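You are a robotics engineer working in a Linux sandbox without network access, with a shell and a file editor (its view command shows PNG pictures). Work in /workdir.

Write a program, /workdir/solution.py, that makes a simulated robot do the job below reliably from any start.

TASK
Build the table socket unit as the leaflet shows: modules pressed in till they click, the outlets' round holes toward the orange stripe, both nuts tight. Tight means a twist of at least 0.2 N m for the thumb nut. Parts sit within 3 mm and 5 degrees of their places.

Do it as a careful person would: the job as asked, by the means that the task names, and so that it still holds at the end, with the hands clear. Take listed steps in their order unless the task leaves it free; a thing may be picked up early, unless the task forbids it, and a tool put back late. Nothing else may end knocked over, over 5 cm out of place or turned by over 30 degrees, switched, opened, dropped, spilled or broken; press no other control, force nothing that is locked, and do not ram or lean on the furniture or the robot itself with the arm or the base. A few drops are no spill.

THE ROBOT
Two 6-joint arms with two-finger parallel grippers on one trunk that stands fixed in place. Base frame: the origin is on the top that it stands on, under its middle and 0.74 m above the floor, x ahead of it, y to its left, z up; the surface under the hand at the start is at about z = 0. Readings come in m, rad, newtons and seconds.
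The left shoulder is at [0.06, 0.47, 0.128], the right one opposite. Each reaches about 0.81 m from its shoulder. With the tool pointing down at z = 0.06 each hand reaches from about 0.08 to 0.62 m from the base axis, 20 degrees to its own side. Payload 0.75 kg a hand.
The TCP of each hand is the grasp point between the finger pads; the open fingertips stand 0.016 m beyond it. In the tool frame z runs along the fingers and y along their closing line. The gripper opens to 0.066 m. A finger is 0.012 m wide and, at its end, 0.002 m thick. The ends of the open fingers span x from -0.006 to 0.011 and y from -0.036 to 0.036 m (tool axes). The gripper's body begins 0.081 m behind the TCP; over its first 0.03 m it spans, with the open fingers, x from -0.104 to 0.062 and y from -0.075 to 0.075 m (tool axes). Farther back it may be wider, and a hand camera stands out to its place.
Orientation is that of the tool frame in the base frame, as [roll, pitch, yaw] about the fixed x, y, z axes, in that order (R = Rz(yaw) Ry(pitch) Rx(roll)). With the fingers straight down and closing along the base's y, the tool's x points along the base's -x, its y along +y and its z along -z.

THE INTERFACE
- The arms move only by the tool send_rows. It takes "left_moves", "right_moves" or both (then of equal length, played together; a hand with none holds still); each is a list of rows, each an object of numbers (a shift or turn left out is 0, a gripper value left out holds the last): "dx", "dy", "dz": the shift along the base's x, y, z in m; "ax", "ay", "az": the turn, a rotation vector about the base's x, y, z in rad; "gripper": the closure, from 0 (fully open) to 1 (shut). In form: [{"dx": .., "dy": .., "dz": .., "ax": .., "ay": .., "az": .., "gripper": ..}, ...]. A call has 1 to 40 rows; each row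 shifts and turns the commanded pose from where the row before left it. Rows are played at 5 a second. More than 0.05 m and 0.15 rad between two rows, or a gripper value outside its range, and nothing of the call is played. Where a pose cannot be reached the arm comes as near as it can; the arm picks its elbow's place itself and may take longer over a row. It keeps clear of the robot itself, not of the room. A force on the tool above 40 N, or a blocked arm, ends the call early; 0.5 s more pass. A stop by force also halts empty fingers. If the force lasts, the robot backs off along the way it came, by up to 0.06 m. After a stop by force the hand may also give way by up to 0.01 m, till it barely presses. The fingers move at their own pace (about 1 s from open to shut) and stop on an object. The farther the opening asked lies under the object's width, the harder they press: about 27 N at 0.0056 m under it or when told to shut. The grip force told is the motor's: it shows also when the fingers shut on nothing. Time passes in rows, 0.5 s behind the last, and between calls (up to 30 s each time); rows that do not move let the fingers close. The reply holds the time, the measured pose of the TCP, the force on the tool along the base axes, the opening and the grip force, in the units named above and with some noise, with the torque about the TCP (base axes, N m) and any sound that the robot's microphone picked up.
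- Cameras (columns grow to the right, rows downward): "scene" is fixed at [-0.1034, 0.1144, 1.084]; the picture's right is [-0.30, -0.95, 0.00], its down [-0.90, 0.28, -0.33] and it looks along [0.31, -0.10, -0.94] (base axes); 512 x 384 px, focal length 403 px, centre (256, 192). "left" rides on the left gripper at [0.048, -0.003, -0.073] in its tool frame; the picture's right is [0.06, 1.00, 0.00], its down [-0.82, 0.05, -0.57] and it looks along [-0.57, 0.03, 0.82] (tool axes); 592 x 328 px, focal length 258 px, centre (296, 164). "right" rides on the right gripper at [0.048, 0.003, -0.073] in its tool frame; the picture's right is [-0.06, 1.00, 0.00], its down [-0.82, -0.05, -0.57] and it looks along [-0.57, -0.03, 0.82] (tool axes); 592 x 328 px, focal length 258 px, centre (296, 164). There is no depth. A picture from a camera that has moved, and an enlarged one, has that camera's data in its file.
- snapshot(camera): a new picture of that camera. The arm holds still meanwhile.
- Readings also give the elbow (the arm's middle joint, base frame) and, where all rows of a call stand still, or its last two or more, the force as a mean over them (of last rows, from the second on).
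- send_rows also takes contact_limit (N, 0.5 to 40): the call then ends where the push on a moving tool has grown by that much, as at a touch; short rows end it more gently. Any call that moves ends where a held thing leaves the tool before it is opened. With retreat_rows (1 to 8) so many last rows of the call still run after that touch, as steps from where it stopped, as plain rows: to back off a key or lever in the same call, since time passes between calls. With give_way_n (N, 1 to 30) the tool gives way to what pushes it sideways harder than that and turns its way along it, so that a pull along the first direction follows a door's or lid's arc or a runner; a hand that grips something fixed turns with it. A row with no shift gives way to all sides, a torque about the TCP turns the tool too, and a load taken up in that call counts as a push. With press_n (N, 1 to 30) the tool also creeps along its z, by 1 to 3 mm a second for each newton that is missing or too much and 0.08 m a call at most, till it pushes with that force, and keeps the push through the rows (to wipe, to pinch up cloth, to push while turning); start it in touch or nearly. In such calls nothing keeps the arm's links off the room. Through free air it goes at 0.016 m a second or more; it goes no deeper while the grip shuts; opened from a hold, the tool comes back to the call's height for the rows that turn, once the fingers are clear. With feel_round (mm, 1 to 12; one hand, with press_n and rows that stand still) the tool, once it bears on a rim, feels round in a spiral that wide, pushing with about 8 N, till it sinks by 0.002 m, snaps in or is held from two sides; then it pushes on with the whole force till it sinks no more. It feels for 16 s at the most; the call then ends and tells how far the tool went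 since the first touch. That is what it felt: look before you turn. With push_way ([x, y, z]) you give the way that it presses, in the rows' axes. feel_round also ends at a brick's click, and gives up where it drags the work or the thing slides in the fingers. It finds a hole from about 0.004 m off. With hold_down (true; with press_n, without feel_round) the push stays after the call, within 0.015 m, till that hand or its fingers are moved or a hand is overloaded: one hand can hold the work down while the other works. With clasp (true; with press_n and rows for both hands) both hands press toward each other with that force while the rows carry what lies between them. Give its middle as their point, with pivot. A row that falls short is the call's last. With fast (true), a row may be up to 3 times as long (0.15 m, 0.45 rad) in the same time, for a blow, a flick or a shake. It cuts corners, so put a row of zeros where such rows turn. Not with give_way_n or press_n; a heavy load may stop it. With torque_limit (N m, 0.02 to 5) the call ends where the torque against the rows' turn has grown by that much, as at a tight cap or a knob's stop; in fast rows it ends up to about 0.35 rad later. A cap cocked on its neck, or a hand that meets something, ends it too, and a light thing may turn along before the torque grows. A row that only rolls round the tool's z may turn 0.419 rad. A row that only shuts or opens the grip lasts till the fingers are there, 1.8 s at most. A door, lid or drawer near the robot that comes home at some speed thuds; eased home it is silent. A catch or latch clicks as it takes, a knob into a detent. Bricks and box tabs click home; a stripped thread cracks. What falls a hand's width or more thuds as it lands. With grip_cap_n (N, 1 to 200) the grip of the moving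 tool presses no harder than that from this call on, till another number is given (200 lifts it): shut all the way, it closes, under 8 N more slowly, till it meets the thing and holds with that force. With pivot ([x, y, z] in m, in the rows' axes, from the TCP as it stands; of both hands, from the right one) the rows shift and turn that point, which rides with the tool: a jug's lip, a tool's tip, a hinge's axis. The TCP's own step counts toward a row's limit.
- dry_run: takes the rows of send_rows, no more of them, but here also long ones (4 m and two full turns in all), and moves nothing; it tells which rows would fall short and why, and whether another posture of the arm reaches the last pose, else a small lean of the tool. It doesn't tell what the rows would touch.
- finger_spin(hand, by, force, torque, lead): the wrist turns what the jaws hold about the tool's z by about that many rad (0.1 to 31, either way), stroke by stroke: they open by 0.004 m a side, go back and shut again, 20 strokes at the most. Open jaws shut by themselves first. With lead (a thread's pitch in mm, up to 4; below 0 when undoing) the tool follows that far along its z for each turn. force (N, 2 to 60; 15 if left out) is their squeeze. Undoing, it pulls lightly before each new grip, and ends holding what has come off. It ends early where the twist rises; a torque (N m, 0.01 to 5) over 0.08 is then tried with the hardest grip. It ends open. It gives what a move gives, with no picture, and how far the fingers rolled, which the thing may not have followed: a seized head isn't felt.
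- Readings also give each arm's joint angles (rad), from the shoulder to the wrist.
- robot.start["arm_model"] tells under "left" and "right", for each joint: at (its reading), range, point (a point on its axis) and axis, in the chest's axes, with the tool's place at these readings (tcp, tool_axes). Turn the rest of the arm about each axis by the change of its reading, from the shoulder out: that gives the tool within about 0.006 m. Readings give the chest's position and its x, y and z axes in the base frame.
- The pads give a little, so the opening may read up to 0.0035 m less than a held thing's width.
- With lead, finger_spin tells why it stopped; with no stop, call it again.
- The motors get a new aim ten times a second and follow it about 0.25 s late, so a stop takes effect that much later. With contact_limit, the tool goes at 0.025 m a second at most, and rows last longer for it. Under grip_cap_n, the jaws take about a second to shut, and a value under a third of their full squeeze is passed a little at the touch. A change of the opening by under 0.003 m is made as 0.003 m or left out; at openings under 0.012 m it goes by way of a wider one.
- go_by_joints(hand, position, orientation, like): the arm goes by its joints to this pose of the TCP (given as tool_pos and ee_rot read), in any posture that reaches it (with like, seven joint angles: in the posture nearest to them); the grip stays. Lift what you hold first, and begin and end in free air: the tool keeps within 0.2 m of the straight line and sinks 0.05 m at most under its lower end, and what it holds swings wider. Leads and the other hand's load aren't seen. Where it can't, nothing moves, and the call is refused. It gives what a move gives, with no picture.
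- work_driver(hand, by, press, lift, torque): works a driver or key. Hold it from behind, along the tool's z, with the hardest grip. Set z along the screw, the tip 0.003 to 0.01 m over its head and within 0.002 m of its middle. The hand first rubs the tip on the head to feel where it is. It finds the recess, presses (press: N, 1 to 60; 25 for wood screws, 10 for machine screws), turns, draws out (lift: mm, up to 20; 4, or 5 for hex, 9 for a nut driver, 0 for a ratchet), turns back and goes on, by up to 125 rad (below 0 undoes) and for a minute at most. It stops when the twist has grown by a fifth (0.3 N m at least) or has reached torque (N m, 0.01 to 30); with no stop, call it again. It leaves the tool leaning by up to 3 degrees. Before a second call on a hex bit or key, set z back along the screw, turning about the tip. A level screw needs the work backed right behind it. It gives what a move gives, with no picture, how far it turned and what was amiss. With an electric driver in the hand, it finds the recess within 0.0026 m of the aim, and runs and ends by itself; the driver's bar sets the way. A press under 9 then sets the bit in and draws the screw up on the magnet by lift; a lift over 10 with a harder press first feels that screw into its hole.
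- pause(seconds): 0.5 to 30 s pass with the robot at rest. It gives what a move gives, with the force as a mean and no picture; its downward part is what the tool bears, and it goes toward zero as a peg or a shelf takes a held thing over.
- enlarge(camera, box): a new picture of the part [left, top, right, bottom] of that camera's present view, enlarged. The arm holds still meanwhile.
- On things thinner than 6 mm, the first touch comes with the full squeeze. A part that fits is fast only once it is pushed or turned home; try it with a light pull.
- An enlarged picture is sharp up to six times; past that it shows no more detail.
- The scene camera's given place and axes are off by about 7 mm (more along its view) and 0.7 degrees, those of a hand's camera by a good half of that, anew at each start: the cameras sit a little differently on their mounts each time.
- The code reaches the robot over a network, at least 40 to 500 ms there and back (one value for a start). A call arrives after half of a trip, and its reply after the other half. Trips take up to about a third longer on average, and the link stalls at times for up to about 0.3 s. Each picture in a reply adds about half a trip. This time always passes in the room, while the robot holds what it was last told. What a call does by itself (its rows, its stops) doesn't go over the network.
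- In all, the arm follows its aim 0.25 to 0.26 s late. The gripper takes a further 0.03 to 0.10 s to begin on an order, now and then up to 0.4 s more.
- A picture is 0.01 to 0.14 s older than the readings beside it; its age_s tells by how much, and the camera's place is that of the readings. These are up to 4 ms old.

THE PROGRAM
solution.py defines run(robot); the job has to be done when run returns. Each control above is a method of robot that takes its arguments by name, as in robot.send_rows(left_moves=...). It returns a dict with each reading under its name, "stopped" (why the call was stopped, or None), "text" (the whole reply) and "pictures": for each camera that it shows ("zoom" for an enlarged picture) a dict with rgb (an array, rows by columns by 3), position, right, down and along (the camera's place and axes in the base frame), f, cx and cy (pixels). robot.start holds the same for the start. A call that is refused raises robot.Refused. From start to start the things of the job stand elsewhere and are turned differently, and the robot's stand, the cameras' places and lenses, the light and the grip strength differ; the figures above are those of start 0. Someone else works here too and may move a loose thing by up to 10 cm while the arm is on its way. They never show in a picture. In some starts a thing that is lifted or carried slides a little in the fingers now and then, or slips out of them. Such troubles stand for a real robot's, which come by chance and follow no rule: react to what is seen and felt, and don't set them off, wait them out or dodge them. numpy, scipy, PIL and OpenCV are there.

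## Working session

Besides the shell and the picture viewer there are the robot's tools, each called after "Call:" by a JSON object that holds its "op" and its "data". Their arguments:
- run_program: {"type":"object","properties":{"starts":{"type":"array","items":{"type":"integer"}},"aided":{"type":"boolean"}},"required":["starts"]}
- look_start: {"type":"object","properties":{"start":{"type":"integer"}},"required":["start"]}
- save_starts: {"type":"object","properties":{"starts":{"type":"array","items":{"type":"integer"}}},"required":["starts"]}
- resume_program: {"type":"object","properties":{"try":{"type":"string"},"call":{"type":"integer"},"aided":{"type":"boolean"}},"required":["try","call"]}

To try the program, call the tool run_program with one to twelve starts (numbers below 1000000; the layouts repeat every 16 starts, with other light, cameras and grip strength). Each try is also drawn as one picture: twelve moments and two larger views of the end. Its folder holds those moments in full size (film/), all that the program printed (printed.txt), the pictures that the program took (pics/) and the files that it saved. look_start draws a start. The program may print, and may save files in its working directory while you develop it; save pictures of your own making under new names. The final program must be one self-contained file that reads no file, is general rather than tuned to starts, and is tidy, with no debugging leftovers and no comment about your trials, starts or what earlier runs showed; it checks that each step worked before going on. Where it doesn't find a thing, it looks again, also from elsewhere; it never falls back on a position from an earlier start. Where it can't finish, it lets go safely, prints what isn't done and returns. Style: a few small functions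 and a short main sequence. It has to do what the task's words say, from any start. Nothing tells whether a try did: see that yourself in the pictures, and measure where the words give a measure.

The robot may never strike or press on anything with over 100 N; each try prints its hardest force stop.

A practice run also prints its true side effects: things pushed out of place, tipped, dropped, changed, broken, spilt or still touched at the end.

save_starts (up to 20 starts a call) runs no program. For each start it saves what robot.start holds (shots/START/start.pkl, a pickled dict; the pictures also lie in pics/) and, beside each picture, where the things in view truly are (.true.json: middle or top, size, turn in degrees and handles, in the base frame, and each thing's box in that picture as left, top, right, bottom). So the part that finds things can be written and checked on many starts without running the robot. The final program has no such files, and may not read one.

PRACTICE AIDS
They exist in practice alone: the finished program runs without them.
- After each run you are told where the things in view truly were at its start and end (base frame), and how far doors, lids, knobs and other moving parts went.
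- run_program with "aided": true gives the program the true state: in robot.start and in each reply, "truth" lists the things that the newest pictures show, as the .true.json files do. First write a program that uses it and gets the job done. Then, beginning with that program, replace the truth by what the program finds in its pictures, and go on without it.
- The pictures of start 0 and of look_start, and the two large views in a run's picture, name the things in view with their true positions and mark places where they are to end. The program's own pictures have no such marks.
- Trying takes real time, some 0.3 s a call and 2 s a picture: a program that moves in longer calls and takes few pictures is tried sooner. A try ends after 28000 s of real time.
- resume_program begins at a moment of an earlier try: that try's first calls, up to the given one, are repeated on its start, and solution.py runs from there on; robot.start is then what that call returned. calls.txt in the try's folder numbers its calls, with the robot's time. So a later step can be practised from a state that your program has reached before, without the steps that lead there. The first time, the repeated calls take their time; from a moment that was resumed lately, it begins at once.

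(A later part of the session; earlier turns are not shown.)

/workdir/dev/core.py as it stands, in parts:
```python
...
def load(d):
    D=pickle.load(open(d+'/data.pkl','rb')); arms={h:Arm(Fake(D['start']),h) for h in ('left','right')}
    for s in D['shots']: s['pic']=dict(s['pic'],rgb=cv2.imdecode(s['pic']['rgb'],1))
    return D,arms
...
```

View /tmp/a.png

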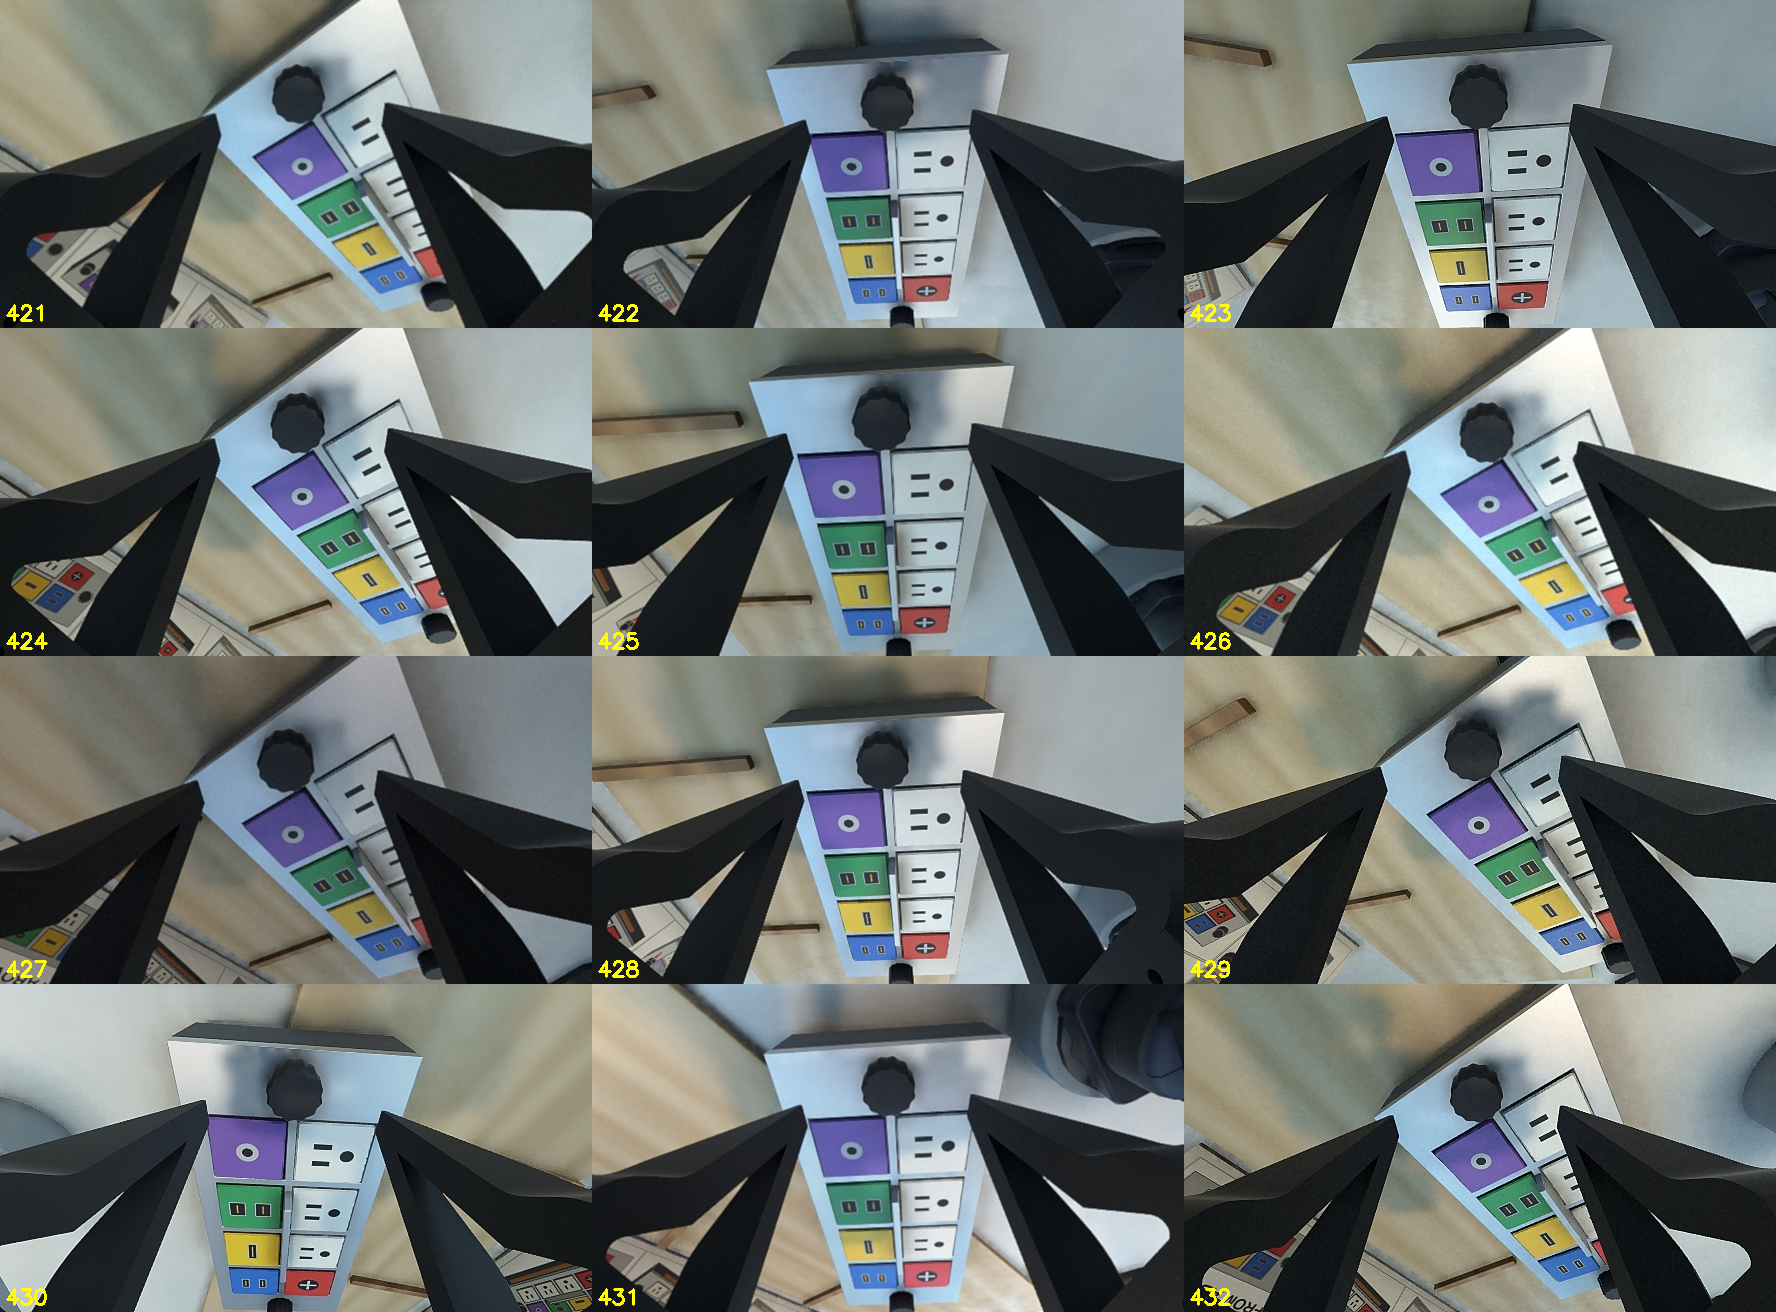

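View /workdir/runs/049_start423/film.png

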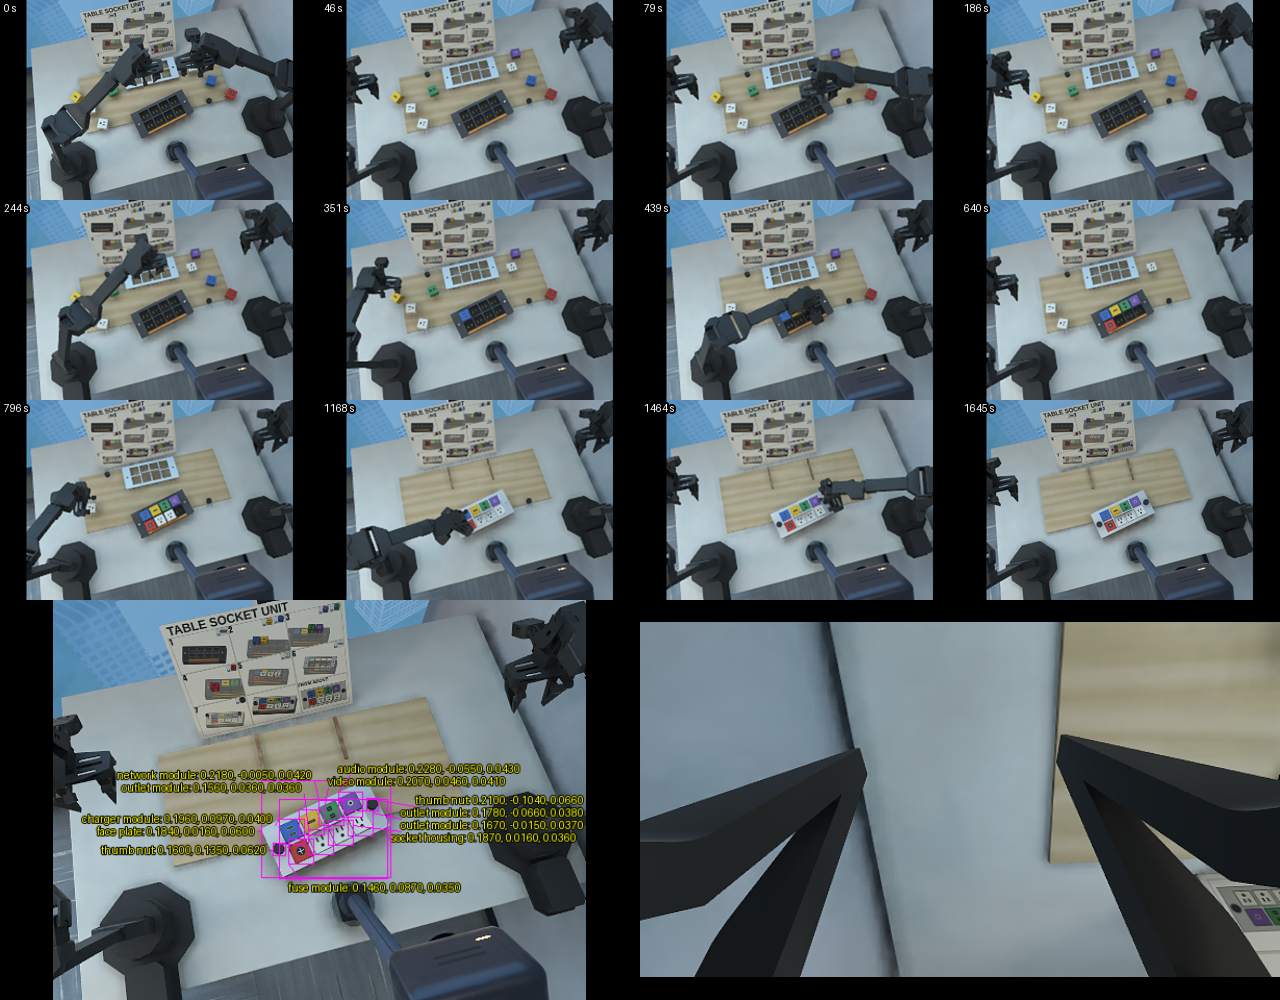

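Call:
{"op": "run_program", "data": {"starts": [433,434,435,436,437,438,439,440,444,445,446,447]}}

```text
start 433: the program ran to its end; ended at 1791 s after 591 calls; force stops 0; side effects: none; picture: runs/050_start433/film.png
truly, at the start (base frame, m): socket housing middle [0.262, 0.022, 0.038], turned -90.0 degrees; face plate middle [0.423, 0.022, 0.03], turned -90.0 degrees; fuse module middle [0.22, -0.251, 0.027], turned -9.0 degrees; outlet module middle [0.252, 0.215, 0.027], turned 115.0 degrees; outlet module middle [0.325, -0.188, 0.027], turned -98.0 degrees; outlet module middle [0.432, 0.32, 0.027], turned 67.0 degrees; charger module middle [0.449, -0.305, 0.027], turned 69.0 degrees; network module middle [0.325, 0.232, 0.027], turned -104.0 degrees; audio module middle [0.332, -0.298, 0.027], turned 113.0 degrees; thumb nut middle [0.345, 0.367, 0.018], turned 105.0 degrees; thumb nut middle [0.468, -0.201, 0.018], turned 53.0 degrees; socket kit board middle [0.34, 0.022, 0.009], turned -90.0 degrees; socket unit leaflet middle [0.616, 0.045, 0.133], turned -89.0 degrees
truly, at the end (base frame, m): socket housing middle [0.256, 0.021, 0.038], turned -91.0 degrees; face plate middle [0.257, 0.021, 0.062], turned 89.0 degrees; fuse module middle [0.232, 0.1, 0.041], turned 89.0 degrees; outlet module middle [0.231, 0.048, 0.041], turned -91.0 degrees; outlet module middle [0.23, -0.004, 0.041], turned -91.0 degrees; outlet module middle [0.229, -0.056, 0.041], turned -91.0 degrees; charger module middle [0.284, 0.099, 0.041], turned 89.0 degrees; video module middle [0.283, 0.047, 0.041], turned 89.0 degrees; network module middle [0.282, -0.005, 0.041], turned 89.0 degrees; audio module middle [0.281, -0.057, 0.041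], turned 179.0 degrees; thumb nut middle [0.258, 0.143, 0.066], turned 108.0 degrees; thumb nut middle [0.254, -0.101, 0.066], turned -131.0 degrees
Mishap: the left arm fell short
The socket unit is built.

start 434: the program ran to its end; ended at 1557 s after 516 calls; force stops 0; side effects: none; picture: runs/050_start434/film.png
truly, at the start (base frame, m): socket housing middle [0.26, 0.02, 0.038], turned -89.0 degrees; face plate middle [0.421, 0.024, 0.03], turned -89.0 degrees; fuse module middle [0.202, -0.345, 0.027], turned 174.0 degrees; outlet module middle [0.233, 0.23, 0.027], turned -5.0 degrees; outlet module middle [0.365, -0.161, 0.027], turned 153.0 degrees; outlet module middle [0.469, 0.297, 0.027], turned 126.0 degrees; charger module middle [0.177, -0.193, 0.023], turned 97.0 degrees; video module middle [0.206, 0.345, 0.027], turned -124.0 degrees; network module middle [0.351, 0.236, 0.027], turned 110.0 degrees; audio module middle [0.342, -0.344, 0.027], turned 102.0 degrees; thumb nut middle [0.4, 0.38, 0.018], turned 42.0 degrees; thumb nut middle [0.457, -0.275, 0.018], turned -3.0 degrees; socket kit board middle [0.338, 0.022, 0.009], turned -89.0 degrees; socket unit leaflet middle [0.623, 0.0, 0.133], turned -90.0 degrees
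truly, at the end (base frame, m): socket housing middle [0.256, 0.023, 0.038], turned -88.0 degrees; face plate middle [0.256, 0.023, 0.062], turned 93.0 degrees; fuse module middle [0.227, 0.1, 0.041], turned 92.0 degrees; outlet module middle [0.229, 0.048, 0.041], turned -88.0 degrees; outlet module middle [0.231, -0.004, 0.041], turned -88.0 degrees; outlet module middle [0.234, -0.056, 0.041], turned -88.0 degrees; charger module middle [0.279, 0.102, 0.041], turned -88.0 degrees; video module middle [0.281, 0.05, 0.041], turned 92.0 degrees; network module middle [0.283, -0.002, 0.041], turned -88.0 degrees; audio module middle [0.286, -0.054, 0.041], turned -178.0 degrees; thumb nut middle [0.251, 0.145, 0.066], turned -34.0 degrees; thumb nut middle [0.261, -0.099, 0.066], turned -174.0 degrees
Mishap: the outlet is no longer where it was
The socket unit is built.

start 435: the program ran to its end; ended at 1538 s after 509 calls; force stops 0; side effects: none; picture: runs/050_start435/film.png
truly, at the start (base frame, m): socket housing middle [0.191, 0.014, 0.036], turned -83.0 degrees; face plate middle [0.423, 0.022, 0.03], turned -90.0 degrees; fuse module middle [0.309, -0.338, 0.027], turned -14.0 degrees; outlet module middle [0.438, 0.316, 0.027], turned 74.0 degrees; outlet module middle [0.41, -0.173, 0.027], turned 178.0 degrees; outlet module middle [0.32, 0.383, 0.027], turned 136.0 degrees; charger module middle [0.174, -0.24, 0.023], turned -94.0 degrees; video module middle [0.249, 0.302, 0.027], turned -90.0 degrees; network module middle [0.31, 0.224, 0.027], turned -77.0 degrees; audio module middle [0.319, -0.25, 0.027], turned 131.0 degrees; thumb nut middle [0.499, 0.286, 0.014], turned 26.0 degrees; thumb nut middle [0.442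, -0.23, 0.018], turned 2.0 degrees; socket kit board middle [0.34, 0.022, 0.009], turned -90.0 degrees; socket unit leaflet middle [0.615, 0.029, 0.133], turned -89.0 degrees
truly, at the end (base frame, m): socket housing middle [0.179, 0.006, 0.035], turned -86.0 degrees; face plate middle [0.176, 0.006, 0.059], turned 94.0 degrees; fuse module middle [0.147, 0.082, 0.035], turned -87.0 degrees; outlet module middle [0.158, -0.073, 0.036], turned -86.0 degrees; outlet module middle [0.151, 0.03, 0.035], turned -86.0 degrees; outlet module middle [0.155, -0.022, 0.036], turned -86.0 degrees; charger module middle [0.199, 0.086, 0.04], turned 94.0 degrees; video module middle [0.203, 0.034, 0.041], turned 94.0 degrees; network module middle [0.206, -0.018, 0.041], turned 94.0 degrees; audio module middle [0.21, -0.07, 0.041], turned -176.0 degrees; thumb nut middle [0.168, 0.128, 0.062], turned -10.0 degrees; thumb nut middle [0.185, -0.116, 0.063], turned -100.0 degrees
The socket unit is built.

start 436: the program ran to its end; ended at 1297 s after 470 calls; force stops 0; side effects: none; picture: runs/050_start436/film.png
truly, at the start (base frame, m): socket housing middle [0.22, 0.022, 0.038], turned -77.0 degrees; face plate middle [0.423, 0.022, 0.03], turned -90.0 degrees; fuse module middle [0.181, -0.257, 0.025], turned 31.0 degrees; outlet module middle [0.237, 0.406, 0.024], turned -81.0 degrees; outlet module middle [0.45, -0.162, 0.027], turned -20.0 degrees; outlet module middle [0.333, 0.385, 0.027], turned 0.0 degrees; charger module middle [0.194, -0.331, 0.027], turned -130.0 degrees; video module middle [0.196, 0.329, 0.027], turned 23.0 degrees; network module middle [0.408, 0.22, 0.027], turned -171.0 degrees; audio module middle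 [0.271, -0.365, 0.023], turned -96.0 degrees; thumb nut middle [0.445, 0.333, 0.018], turned 89.0 degrees; socket kit board middle [0.34, 0.022, 0.009], turned -90.0 degrees; socket unit leaflet middle [0.607, -0.032, 0.133], turned -91.0 degrees
truly, at the end (base frame, m): socket housing middle [0.221, 0.023, 0.038], turned -77.0 degrees; face plate middle [0.221, 0.023, 0.062], turned 103.0 degrees; fuse module middle [0.178, 0.093, 0.041], turned -77.0 degrees; outlet module middle [0.213, -0.059, 0.041], turned -77.0 degrees; outlet module middle [0.19, 0.042, 0.041], turned -77.0 degrees; outlet module middle [0.201, -0.009, 0.041], turned -77.0 degrees; charger module middle [0.229, 0.104, 0.041], turned 103.0 degrees; video module middle [0.24, 0.054, 0.041], turned -77.0 degrees; network module middle [0.252, 0.003, 0.041], turned 103.0 degrees; audio module middle [0.264, -0.048, 0.041], turned 103.0 degrees; thumb nut middle [0.194, 0.142, 0.066], turned 149.0 degrees; thumb nut middle [0.248, -0.096, 0.066], turned 1.0 degrees
The socket unit is built.

start 437: the program ran to its end; ended at 1291 s after 458 calls; force stops 0; side effects: none; picture: runs/050_start437/film.png
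truly, at the start (base frame, m): socket housing middle [0.262, 0.022, 0.038], turned -90.0 degrees; face plate middle [0.423, 0.022, 0.03], turned -90.0 degrees; fuse module middle [0.251, -0.172, 0.027], turned 91.0 degrees; outlet module middle [0.367, 0.303, 0.027], turned 15.0 degrees; outlet module middle [0.382, -0.157, 0.027], turned -167.0 degrees; charger module middle [0.429, -0.226, 0.027], turned -175.0 degrees; video module middle [0.184, 0.311, 0.026], turned -26.0 degrees; network module middle [0.349, 0.198, 0.027], turned 176.0 degrees; audio module middle [0.372, -0.359, 0.025], turned -163.0 degrees; thumb nut middle [0.486, 0.286, 0.018], turned -136.0 degrees; thumb nut middle [0.377, -0.212, 0.018], turned -176.0 degrees; socket kit board middle [0.34, 0.022, 0.009], turned -90.0 degrees; socket unit leaflet middle [0.605, -0.02, 0.133], turned -89.0 degrees
truly, at the end (base frame, m): socket housing middle [0.261, 0.02, 0.038], turned -90.0 degrees; face plate middle [0.262, 0.02, 0.062], turned 90.0 degrees; fuse module middle [0.236, 0.098, 0.041], turned 0.0 degrees; outlet module middle [0.235, -0.006, 0.041], turned -90.0 degrees; outlet module middle [0.235, 0.046, 0.041], turned -90.0 degrees; outlet module middle [0.235, -0.058, 0.041], turned -90.0 degrees; charger module middle [0.288, 0.098, 0.041], turned -90.0 degrees; video module middle [0.287, 0.046, 0.041], turned -90.0 degrees; network module middle [0.287, -0.006, 0.041], turned 90.0 degrees; audio module middle [0.287, -0.058, 0.041], turned -90.0 degrees; thumb nut middle [0.262, 0.142, 0.066], turned 46.0 degrees; thumb nut middle [0.261, -0.102, 0.066], turned 76.0 degrees
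The socket unit is built.

start 438: the program ran to its end; ended at 1386 s after 498 calls; force stops 0; side effects: none; picture: runs/050_start438/film.png
truly, at the start (base frame, m): socket housing middle [0.196, -0.057, 0.036], turned -97.0 degrees; face plate middle [0.425, -0.091, 0.03], turned -90.0 degrees; fuse module middle [0.273, -0.376, 0.027], turned -162.0 degrees; outlet module middle [0.323, 0.22, 0.027], turned 10.0 degrees; outlet module middle [0.35, -0.275, 0.027], turned -131.0 degrees; outlet module middle [0.416, 0.207, 0.027], turned 162.0 degrees; charger module middle [0.35, -0.416, 0.027], turned 169.0 degrees; video module middle [0.199, 0.227, 0.027], turned 161.0 degrees; network module middle [0.328, 0.119, 0.027], turned -104.0 degrees; audio module middle [0.273, -0.457, 0.027], turned 75.0 degrees; thumb nut middle [0.394, 0.266, 0.018], turned -93.0 degrees; thumb nut middle [0.254, -0.278, 0.018], turned 178.0 degrees
truly, at the end (base frame, m): socket housing middle [0.185, -0.056, 0.035], turned -95.0 degrees; face plate middle [0.182, -0.056, 0.059], turned -95.0 degrees; fuse module middle [0.166, 0.024, 0.036], turned -95.0 degrees; outlet module middle [0.161, -0.028, 0.036], turned -95.0 degrees; outlet module middle [0.157, -0.079, 0.035], turned -95.0 degrees; outlet module middle [0.152, -0.131, 0.035], turned -95.0 degrees; charger module middle [0.217, 0.02, 0.042], turned -95.0 degrees; video module middle [0.213, -0.032, 0.041], turned -95.0 degrees; network module middle [0.208, -0.084, 0.041], turned 85.0 degrees; audio module middle [0.203, -0.136, 0.04], turned 85.0 degrees; thumb nut middle [0.193, 0.066, 0.064], turned -56.0 degrees; thumb nut middle [0.171, -0.177, 0.062], turned 74.0 degrees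; socket kit board middle [0.342, -0.091, 0.009], turned -90.0 degrees
The socket unit is built.

start 439: the program ran to its end; ended at 1563 s after 496 calls; force stops 0; side effects: none; picture: runs/050_start439/film.png
truly, at the start (base frame, m): socket housing middle [0.191, 0.018, 0.036], turned -77.0 degrees; face plate middle [0.423, 0.022, 0.03], turned -90.0 degrees; fuse module middle [0.204, -0.342, 0.027], turned 48.0 degrees; outlet module middle [0.21, 0.302, 0.027], turned 159.0 degrees; outlet module middle [0.392, -0.192, 0.027], turned 92.0 degrees; outlet module middle [0.298, 0.345, 0.027], turned -10.0 degrees; charger module middle [0.298, -0.268, 0.027], turned -30.0 degrees; video module middle [0.375, 0.406, 0.024], turned -142.0 degrees; network module middle [0.365, 0.228, 0.027], turned 12.0 degrees; audio module middle [0.469, -0.237, 0.027], turned 88.0 degrees; thumb nut middle [0.468, 0.242, 0.018], turned 180.0 degrees; thumb nut middle [0.202, -0.228, 0.018], turned -144.0 degrees; socket kit board middle [0.34, 0.022, 0.009], turned -90.0 degrees; socket unit leaflet middle [0.611, 0.065, 0.133], turned -89.0 degrees
truly, at the end (base frame, m): socket housing middle [0.183, 0.015, 0.035], turned -80.0 degrees; face plate middle [0.18, 0.015, 0.06], turned 100.0 degrees; fuse module middle [0.144, 0.087, 0.035], turned -80.0 degrees; outlet module middle [0.153, 0.036, 0.036], turned -80.0 degrees; outlet module middle [0.162, -0.015, 0.037], turned -80.0 degrees; outlet module middle [0.171, -0.066, 0.037], turned -80.0 degrees; charger module middle [0.195, 0.097, 0.04], turned -80.0 degrees; video module middle [0.204, 0.045, 0.041], turned 100.0 degrees; network module middle [0.213, -0.006, 0.042],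 turned -80.0 degrees; audio module middle [0.222, -0.057, 0.043], turned 10.0 degrees; thumb nut middle [0.16, 0.135, 0.062], turned -67.0 degrees; thumb nut middle [0.202, -0.105, 0.065], turned 116.0 degrees
Mishap: stopped in row 9 (left hand): the held thing left the tool; the commanded pose is now the measured one
The socket unit is built.

start 440: the program ran to its end; ended at 1428 s after 485 calls; force stops 0; side effects: none; picture: runs/050_start440/film.png
truly, at the start (base frame, m): socket housing middle [0.262, 0.022, 0.038], turned -90.0 degrees; face plate middle [0.423, 0.022, 0.03], turned -90.0 degrees; fuse module middle [0.191, -0.176, 0.027], turned -95.0 degrees; outlet module middle [0.176, 0.239, 0.024], turned 16.0 degrees; outlet module middle [0.319, -0.174, 0.027], turned 23.0 degrees; outlet module middle [0.284, 0.405, 0.024], turned 114.0 degrees; charger module middle [0.472, -0.206, 0.027], turned -111.0 degrees; video module middle [0.178, 0.363, 0.024], turned -10.0 degrees; network module middle [0.325, 0.232, 0.027], turned -104.0 degrees; audio module middle [0.197, -0.363, 0.024], turned 66.0 degrees; thumb nut middle [0.411, 0.291, 0.018], turned -90.0 degrees; thumb nut middle [0.415, -0.307, 0.018], turned 109.0 degrees; socket kit board middle [0.34, 0.022, 0.009], turned -90.0 degrees; socket unit leaflet middle [0.615, 0.022, 0.133], turned -90.0 degrees
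truly, at the end (base frame, m): socket housing middle [0.261, 0.023, 0.038], turned -90.0 degrees; face plate middle [0.261, 0.023, 0.062], turned 90.0 degrees; fuse module middle [0.235, 0.101, 0.041], turned 180.0 degrees; outlet module middle [0.235, 0.049, 0.041], turned -90.0 degrees; outlet module middle [0.235, -0.003, 0.041], turned -90.0 degrees; outlet module middle [0.234, -0.055, 0.041], turned -90.0 degrees; charger module middle [0.287, 0.1, 0.041], turned -90.0 degrees; video module middle [0.287, 0.048, 0.041], turned 90.0 degrees; network module middle [0.287, -0.004, 0.041], turned 90.0 degrees; audio module middle [0.286, -0.055, 0.042], turned 179.0 degrees; thumb nut middle [0.261, 0.145, 0.066], turned -45.0 degrees; thumb nut middle [0.26, -0.099, 0.066], turned -73.0 degrees
The socket unit is built.

start 444: the program ran to its end; ended at 1301 s after 494 calls; force stops 0; side effects: none; picture: runs/050_start444/film.png
truly, at the start (base frame, m): socket housing middle [0.259, -0.074, 0.038], turned -89.0 degrees; face plate middle [0.42, -0.07, 0.03], turned -89.0 degrees; fuse module middle [0.474, -0.383, 0.027], turned 87.0 degrees; outlet module middle [0.457, 0.239, 0.027], turned 76.0 degrees; outlet module middle [0.358, -0.26, 0.027], turned -125.0 degrees; outlet module middle [0.181, 0.306, 0.025], turned -63.0 degrees; charger module middle [0.242, -0.285, 0.027], turned 6.0 degrees; video module middle [0.21, 0.118, 0.027], turned -5.0 degrees; network module middle [0.317, 0.137, 0.027], turned -103.0 degrees; audio module middle [0.393, -0.431, 0.027], turned 125.0 degrees; thumb nut middle [0.406, 0.16, 0.018], turned -89.0 degrees; thumb nut middle [0.388, -0.366, 0.018], turned 128.0 degrees; socket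 kit board middle [0.337, -0.072, 0.009], turned -89.0 degrees; socket unit leaflet middle [0.617, -0.054, 0.133], turned -89.0 degrees
truly, at the end (base frame, m): socket housing middle [0.256, -0.071, 0.038], turned -87.0 degrees; face plate middle [0.255, -0.072, 0.062], turned 93.0 degrees; fuse module middle [0.225, 0.005, 0.041], turned -177.0 degrees; outlet module middle [0.231, -0.099, 0.041], turned -87.0 degrees; outlet module middle [0.228, -0.047, 0.041], turned -87.0 degrees; outlet module middle [0.234, -0.151, 0.041], turned -87.0 degrees; charger module middle [0.277, 0.008, 0.041], turned 93.0 degrees; video module middle [0.28, -0.044, 0.041], turned -87.0 degrees; network module middle [0.283, -0.096, 0.041], turned 93.0 degrees; audio module middle [0.286, -0.148, 0.041], turned 3.0 degrees; thumb nut middle [0.249, 0.05, 0.066], turned -10.0 degrees; thumb nut middle [0.262, -0.193, 0.066], turned -41.0 degrees
The socket unit is built.

start 445: the program ran to its end; ended at 1312 s after 465 calls; force stops 0; side effects: none; picture: runs/050_start445/film.png
truly, at the start (base frame, m): socket housing middle [0.19, 0.097, 0.036], turned -77.0 degrees; face plate middle [0.423, 0.022, 0.03], turned -90.0 degrees; fuse module middle [0.239, -0.329, 0.027], turned 163.0 degrees; outlet module middle [0.418, 0.34, 0.027], turned 3.0 degrees; outlet module middle [0.335, -0.18, 0.027], turned -132.0 degrees; outlet module middle [0.32, 0.404, 0.024], turned 119.0 degrees; charger module middle [0.178, -0.203, 0.025], turned -134.0 degrees; video module middle [0.217, 0.289, 0.027], turned -2.0 degrees; network module middle [0.325, 0.232, 0.027], turned -104.0 degrees; audio module middle [0.481, -0.251, 0.027], turned -117.0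 degrees; thumb nut middle [0.248, 0.384, 0.018], turned 75.0 degrees; thumb nut middle [0.414, -0.26, 0.018], turned 68.0 degrees; socket kit board middle [0.34, 0.022, 0.009], turned -90.0 degrees; socket unit leaflet middle [0.617, 0.031, 0.133], turned -90.0 degrees
truly, at the end (base frame, m): socket housing middle [0.186, 0.097, 0.036], turned -79.0 degrees; face plate middle [0.183, 0.097, 0.06], turned 101.0 degrees; fuse module middle [0.146, 0.169, 0.035], turned 11.0 degrees; outlet module middle [0.174, 0.015, 0.038], turned -79.0 degrees; outlet module middle [0.165, 0.066, 0.037], turned -79.0 degrees; outlet module middle [0.155, 0.118, 0.036], turned -79.0 degrees; charger module middle [0.196, 0.178, 0.04], turned 100.0 degrees; video module middle [0.206, 0.127, 0.041], turned -79.0 degrees; network module middle [0.216, 0.076, 0.042], turned 100.0 degrees; audio module middle [0.225, 0.025, 0.043], turned -169.0 degrees; thumb nut middle [0.16, 0.217, 0.062], turned 118.0 degrees; thumb nut middle [0.205, -0.023, 0.066], turned -91.0 degrees
The socket unit is built.

start 446: the program ran to its end; ended at 1587 s after 557 calls; force stops 0; side effects: none; picture: runs/050_start446/film.png
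truly, at the start (base frame, m): socket housing middle [0.229, 0.037, 0.038], turned 105.0 degrees; face plate middle [0.42, 0.021, 0.03], turned -90.0 degrees; fuse module middle [0.209, -0.321, 0.027], turned 111.0 degrees; outlet module middle [0.237, 0.232, 0.027], turned -6.0 degrees; outlet module middle [0.321, -0.188, 0.027], turned -98.0 degrees; outlet module middle [0.438, 0.276, 0.027], turned -45.0 degrees; charger module middle [0.287, -0.274, 0.027], turned 106.0 degrees; video module middle [0.441, 0.362, 0.027], turned 113.0 degrees; network module middle [0.344, 0.231, 0.027], turned 174.0 degrees; audio module middle [0.477, -0.284, 0.027], turned -54.0 degrees; thumb nut middle [0.223, 0.4, 0.014], turned 175.0 degrees; thumb nut middle [0.385, -0.342, 0.018], turned 106.0 degrees; socket kit board middle [0.337, 0.022, 0.009], turned -90.0 degrees; socket unit leaflet middle [0.615, 0.022, 0.133], turned -90.0 degrees
truly, at the end (base frame, m): socket housing middle [0.231, 0.041, 0.038], turned 105.0 degrees; face plate middle [0.231, 0.041, 0.062], turned 105.0 degrees; fuse module middle [0.277, -0.027, 0.041], turned -165.0 degrees; outlet module middle [0.263, 0.023, 0.041], turned 105.0 degrees; outlet module middle [0.249, 0.073, 0.041], turned 105.0 degrees; outlet module middle [0.235, 0.123, 0.041], turned 106.0 degrees; charger module middle [0.226, -0.041, 0.041], turned 106.0 degrees; video module middle [0.213, 0.009, 0.041], turned 105.0 degrees; network module middle [0.199, 0.059, 0.041], turned 105.0 degrees; audio module middle [0.185, 0.109, 0.041], turned -75.0 degrees; thumb nut middle [0.199, 0.159, 0.066], turned 94.0 degrees; thumb nut middle [0.263, -0.077, 0.066], turned 31.0 degrees
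Mishap: stopped in row 21 (right hand): the held thing left the tool; the commanded pose is now the measured one
Mishap: the video is no longer where it was
The socket unit is built.

start 447: the program ran to its end; ended at 1696 s after 603 calls; force stops 0; side effects: none; picture: runs/050_start447/film.png
truly, at the start (base frame, m): socket housing middle [0.197, 0.04, 0.036], turned -130.0 degrees; face plate middle [0.417, 0.032, 0.03], turned -90.0 degrees; fuse module middle [0.199, -0.313, 0.027], turned 160.0 degrees; outlet module middle [0.369, 0.329, 0.027], turned 1.0 degrees; outlet module middle [0.421, -0.176, 0.027], turned 79.0 degrees; charger module middle [0.198, -0.185, 0.027], turned 26.0 degrees; video module middle [0.318, 0.41, 0.025], turned -174.0 degrees; network module middle [0.407, 0.218, 0.027], turned 180.0 degrees; audio module middle [0.394, -0.329, 0.027], turned -177.0 degrees; thumb nut middle [0.446, 0.338, 0.018], turned 24.0 degrees; thumb nut middle [0.447, -0.268, 0.018], turned -72.0 degrees; socket kit board middle [0.334, 0.031, 0.009], turned -90.0 degrees; socket unit leaflet middle [0.606, -0.019, 0.133], turned -91.0 degrees
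truly, at the end (base frame, m): socket housing middle [0.198, 0.042, 0.036], turned -129.0 degrees; face plate middle [0.196, 0.042, 0.061], turned -129.0 degrees; fuse module middle [0.226, 0.119, 0.041], turned 52.0 degrees; outlet module middle [0.194, 0.079, 0.039], turned -129.0 degrees; outlet module middle [0.129, -0.003, 0.037], turned -129.0 degrees; outlet module middle [0.161, 0.038, 0.038], turned -128.0 degrees; charger module middle [0.267, 0.087, 0.043], turned -129.0 degrees; video module middle [0.234, 0.046, 0.041], turned 52.0 degrees; network module middle [0.202, 0.006, 0.04], turned 52.0 degrees; audio module middle [0.169, -0.035, 0.038], turned -129.0 degrees; thumb nut middle [0.273, 0.137, 0.068], turned 39.0 degrees; thumb nut middle [0.121, -0.053, 0.061], turned -41.0 degrees
Mishap: stopped in row 10 (right hand): the held thing left the tool; the commanded pose is now the measured one
Mishap: stopped in row 1 (left hand): the held thing left the tool; the commanded pose is now the measured one
Mishap: stopped in row 4 (left hand): the held thing left the tool; the commanded pose is now the measured one
The socket unit is built.
```

```bash
cd /workdir; head -70 runs/050_start433/calls.txt | awk '{printf "%s %s %s; ", $1,$2,$4}'; echo; python - <<'EOF'
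import json,glob,os
for f in sorted(glob.glob('/workdir/runs/050_start433/pics/*t.json'))[:48]:
    j=json.load(open(f)); print(os.path.basename(f)[:5],j['position'],end=' | ')
EOF
```

```text
1 2.8 send_rows; 2 6.8 send_rows; 3 7.3 snapshot; 4 10.0 send_rows; 5 10.6 snapshot; 6 15.5 send_rows; 7 16.0 snapshot; 8 20.1 send_rows; 9 20.6 snapshot; 10 25.3 send_rows; 11 25.7 snapshot; 12 30.2 send_rows; 13 30.7 snapshot; 14 39.7 send_rows; 15 40.2 snapshot; 16 46.8 send_rows; 17 51.0 send_rows; 18 51.6 snapshot; 19 55.7 send_rows; 20 56.2 snapshot; 21 60.5 send_rows; 22 61.1 snapshot; 23 65.7 send_rows; 24 66.2 snapshot; 25 75.1 send_rows; 26 75.7 snapshot; 27 80.8 send_rows; 28 81.3 snapshot; 29 85.0 send_rows; 30 85.5 snapshot; 31 95.1 send_rows; 32 95.7 snapshot; 33 107.1 send_rows; 34 107.6 snapshot; 35 119.7 send_rows; 36 120.2 snapshot; 37 137.3 send_rows; 38 137.9 snapshot; 39 152.8 send_rows; 40 153.4 snapshot; 41 166.1 send_rows; 42 166.7 snapshot; 43 174.8 send_rows; 44 175.3 snapshot; 45 186.6 send_rows; 46 187.2 snapshot; 47 199.8 send_rows; 48 200.3 snapshot; 49 212.0 send_rows; 50 212.5 snapshot; 51 222.5 send_rows; 52 223.2 snapshot; 53 234.8 send_rows; 54 237.8 send_rows; 55 238.4 snapshot; 56 246.4 send_rows; 57 246.9 snapshot; 58 248.9 send_rows; 59 250.6 send_rows; 60 252.4 send_rows; 61 254.3 send_rows; 62 255.9 send_rows; 63 256.4 snapshot; 64 261.4 send_rows; 65 261.9 snapshot; 66 264.5 send_rows; 67 265.1 snapshot; 68 267.5 send_rows; 69 268.9 send_rows; 70 274.8 send_rows; 
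000_l [0.3001, 0.0571, 0.3041] | 000_r [0.3569, -0.2765, 0.3053] | 004_l [0.2851, 0.4086, 0.3263] | 006_r [0.2875, -0.4074, 0.3188] | 009_l [0.1435, 0.047, 0.314] | 011_l [0.2018, 0.0712, 0.2509] | 014_l [0.1994, 0.1639, 0.1878] | 017_l [0.2875, 0.1302, 0.2308] | 020_l [0.2187, 0.041, 0.2219] | 024_r [0.1416, -0.0453, 0.3123] | 027_r [0.2173, -0.0341, 0.2448] | 029_r [0.214, -0.1291, 0.1839] | 032_r [0.2992, -0.0896, 0.2259] | 036_r [0.2321, -0.0054, 0.2179] | 039_r [0.149, -0.0406, 0.3212] | 041_r [0.1427, -0.0429, 0.3232] | 044_r [0.2799, -0.0466, 0.3111] | 047_r [0.178, -0.1619, 0.3265] | 050_r [0.2627, -0.2443, 0.3252] | 053_r [0.2213, -0.366, 0.3246] | 056_r [0.2896, -0.405, 0.3189] | 059_l [0.289, 0.4027, 0.3261] | 061_l [0.2186, 0.3647, 0.3311] | 065_l [0.2572, 0.2441, 0.3266] | 068_l [0.1801, 0.1632, 0.3291] | 071_l [0.2749, 0.0433, 0.314] | 073_l [0.1411, 0.0459, 0.3337] | 077_r [0.4038, -0.3204, 0.1814] | 079_r [0.4525, -0.3135, 0.1717] | 086_r [0.4601, -0.298, 0.1668] | 088_r [0.2913, 0.1115, 0.1932] | 091_r [0.3013, 0.1078, 0.1818] | 095_r [0.2977, 0.11, 0.1484] | 102_l [0.2788, 0.1477, 0.172] | 110_l [0.2819, 0.1449, 0.1765] | 113_l [0.229, 0.4072, 0.19] | 115_l [0.2971, 0.4074, 0.17] | 122_l [0.2952, 0.3905, 0.1673] | 125_l [0.2857, 0.0952, 0.193] | 128_l [0.2828, 0.0947, 0.1725] | 132_l [0.2806, 0.0948, 0.143] | 137_l [0.2814, 0.094, 0.1749] | 145_l [0.2805, 0.0943, 0.1748] | 151_l [0.2832, 0.261, 0.1918] | 153_l [0.2785, 0.2357, 0.1702] | 159_l [0.2801, 0.2383, 0.158] | 162_l [0.3345, -0.0013, 0.1906] | 164_l [0.3352, 0.0034, 0.1696] | 
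```

View /workdir/runs/050_start433/film.png

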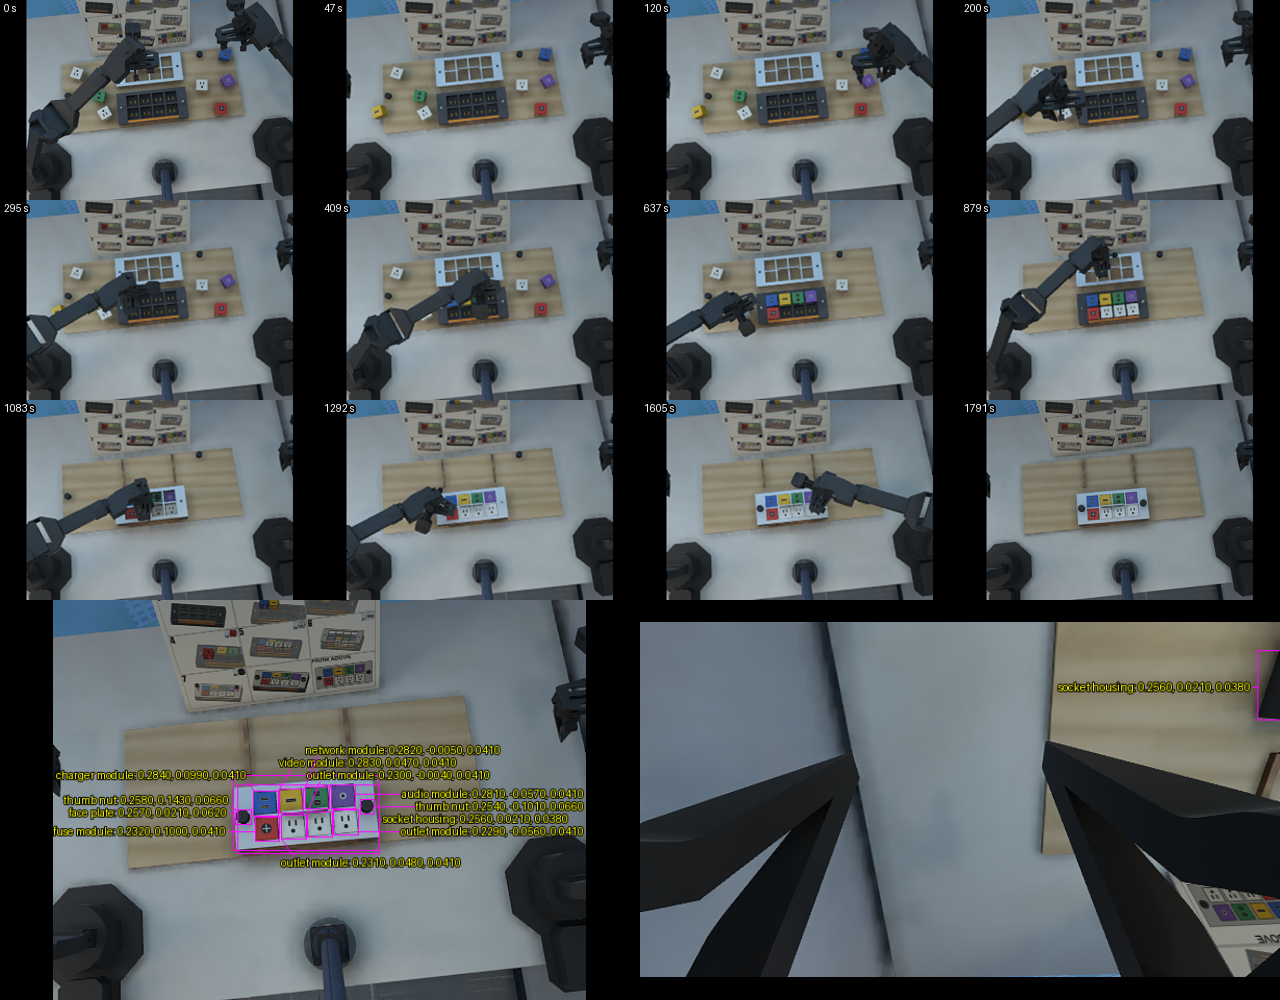

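```bash
cd /workdir && cmp solution.py dev/final_v2.py && echo same && python -m py_compile solution.py && wc -l solution.py && grep -nE "open\(|pickle|truth|np\.load|imread|imwrite|start0" solution.py; ls runs | tail -3; for d in runs/049 runs/050; do for f in $(find $d -name printed.txt | sort); do echo "== $f"; cat $f; done; done | head -150
```

```text
same
1248 solution.py
050_start445
050_start446
050_start447find: ‘runs/049’: No such file or directory
find: ‘runs/050’: No such file or directory
```

```bash
cd /workdir && for d in runs/049_* runs/050_*; do echo "== $d"; cat $d/printed.txt | head -20; done; ls runs/050_start433
```

```text
== runs/049_start421
Mishap: the charger is no longer where it was
Mishap: stopped in row 7 (left hand): the held thing left the tool; the commanded pose is now the measured one
Mishap: stopped in row 9 (left hand): the held thing left the tool; the commanded pose is now the measured one
The socket unit is built.
== runs/049_start422
The socket unit is built.
== runs/049_start423
Mishap: stopped in row 4 (left hand): the held thing left the tool; the commanded pose is now the measured one
Mishap: stopped in row 6 (right hand): the held thing left the tool; the commanded pose is now the measured one
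The socket unit is built.
== runs/049_start424
The socket unit is built.
== runs/049_start425
Mishap: the nut is no longer where it was
The socket unit is built.
== runs/049_start426
The socket unit is built.
== runs/049_start427
The socket unit is built.
== runs/049_start428
Mishap: the network is no longer where it was
The socket unit is built.
== runs/049_start429
The socket unit is built.
== runs/049_start430
The socket unit is built.
== runs/049_start431
Mishap: the network is no longer where it was
The socket unit is built.
== runs/049_start432
The socket unit is built.
== runs/050_start433
Mishap: the left arm fell short
The socket unit is built.
== runs/050_start434
Mishap: the outlet is no longer where it was
The socket unit is built.
== runs/050_start435
The socket unit is built.
== runs/050_start436
The socket unit is built.
== runs/050_start437
The socket unit is built.
== runs/050_start438
The socket unit is built.
== runs/050_start439
Mishap: stopped in row 9 (left hand): the held thing left the tool; the commanded pose is now the measured one
The socket unit is built.
== runs/050_start440
The socket unit is built.
== runs/050_start444
The socket unit is built.
== runs/050_start445
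The socket unit is built.
== runs/050_start446
Mishap: stopped in row 21 (right hand): the held thing left the tool; the commanded pose is now the measured one
Mishap: the video is no longer where it was
The socket unit is built.
== runs/050_start447
Mishap: stopped in row 10 (right hand): the held thing left the tool; the commanded pose is now the measured one
Mishap: stopped in row 1 (left hand): the held thing left the tool; the commanded pose is now the measured one
Mishap: stopped in row 4 (left hand): the held thing left the tool; the commanded pose is now the measured one
The socket unit is built.
calls.txt
film
film.png
pics
printed.txt
solution.py
```

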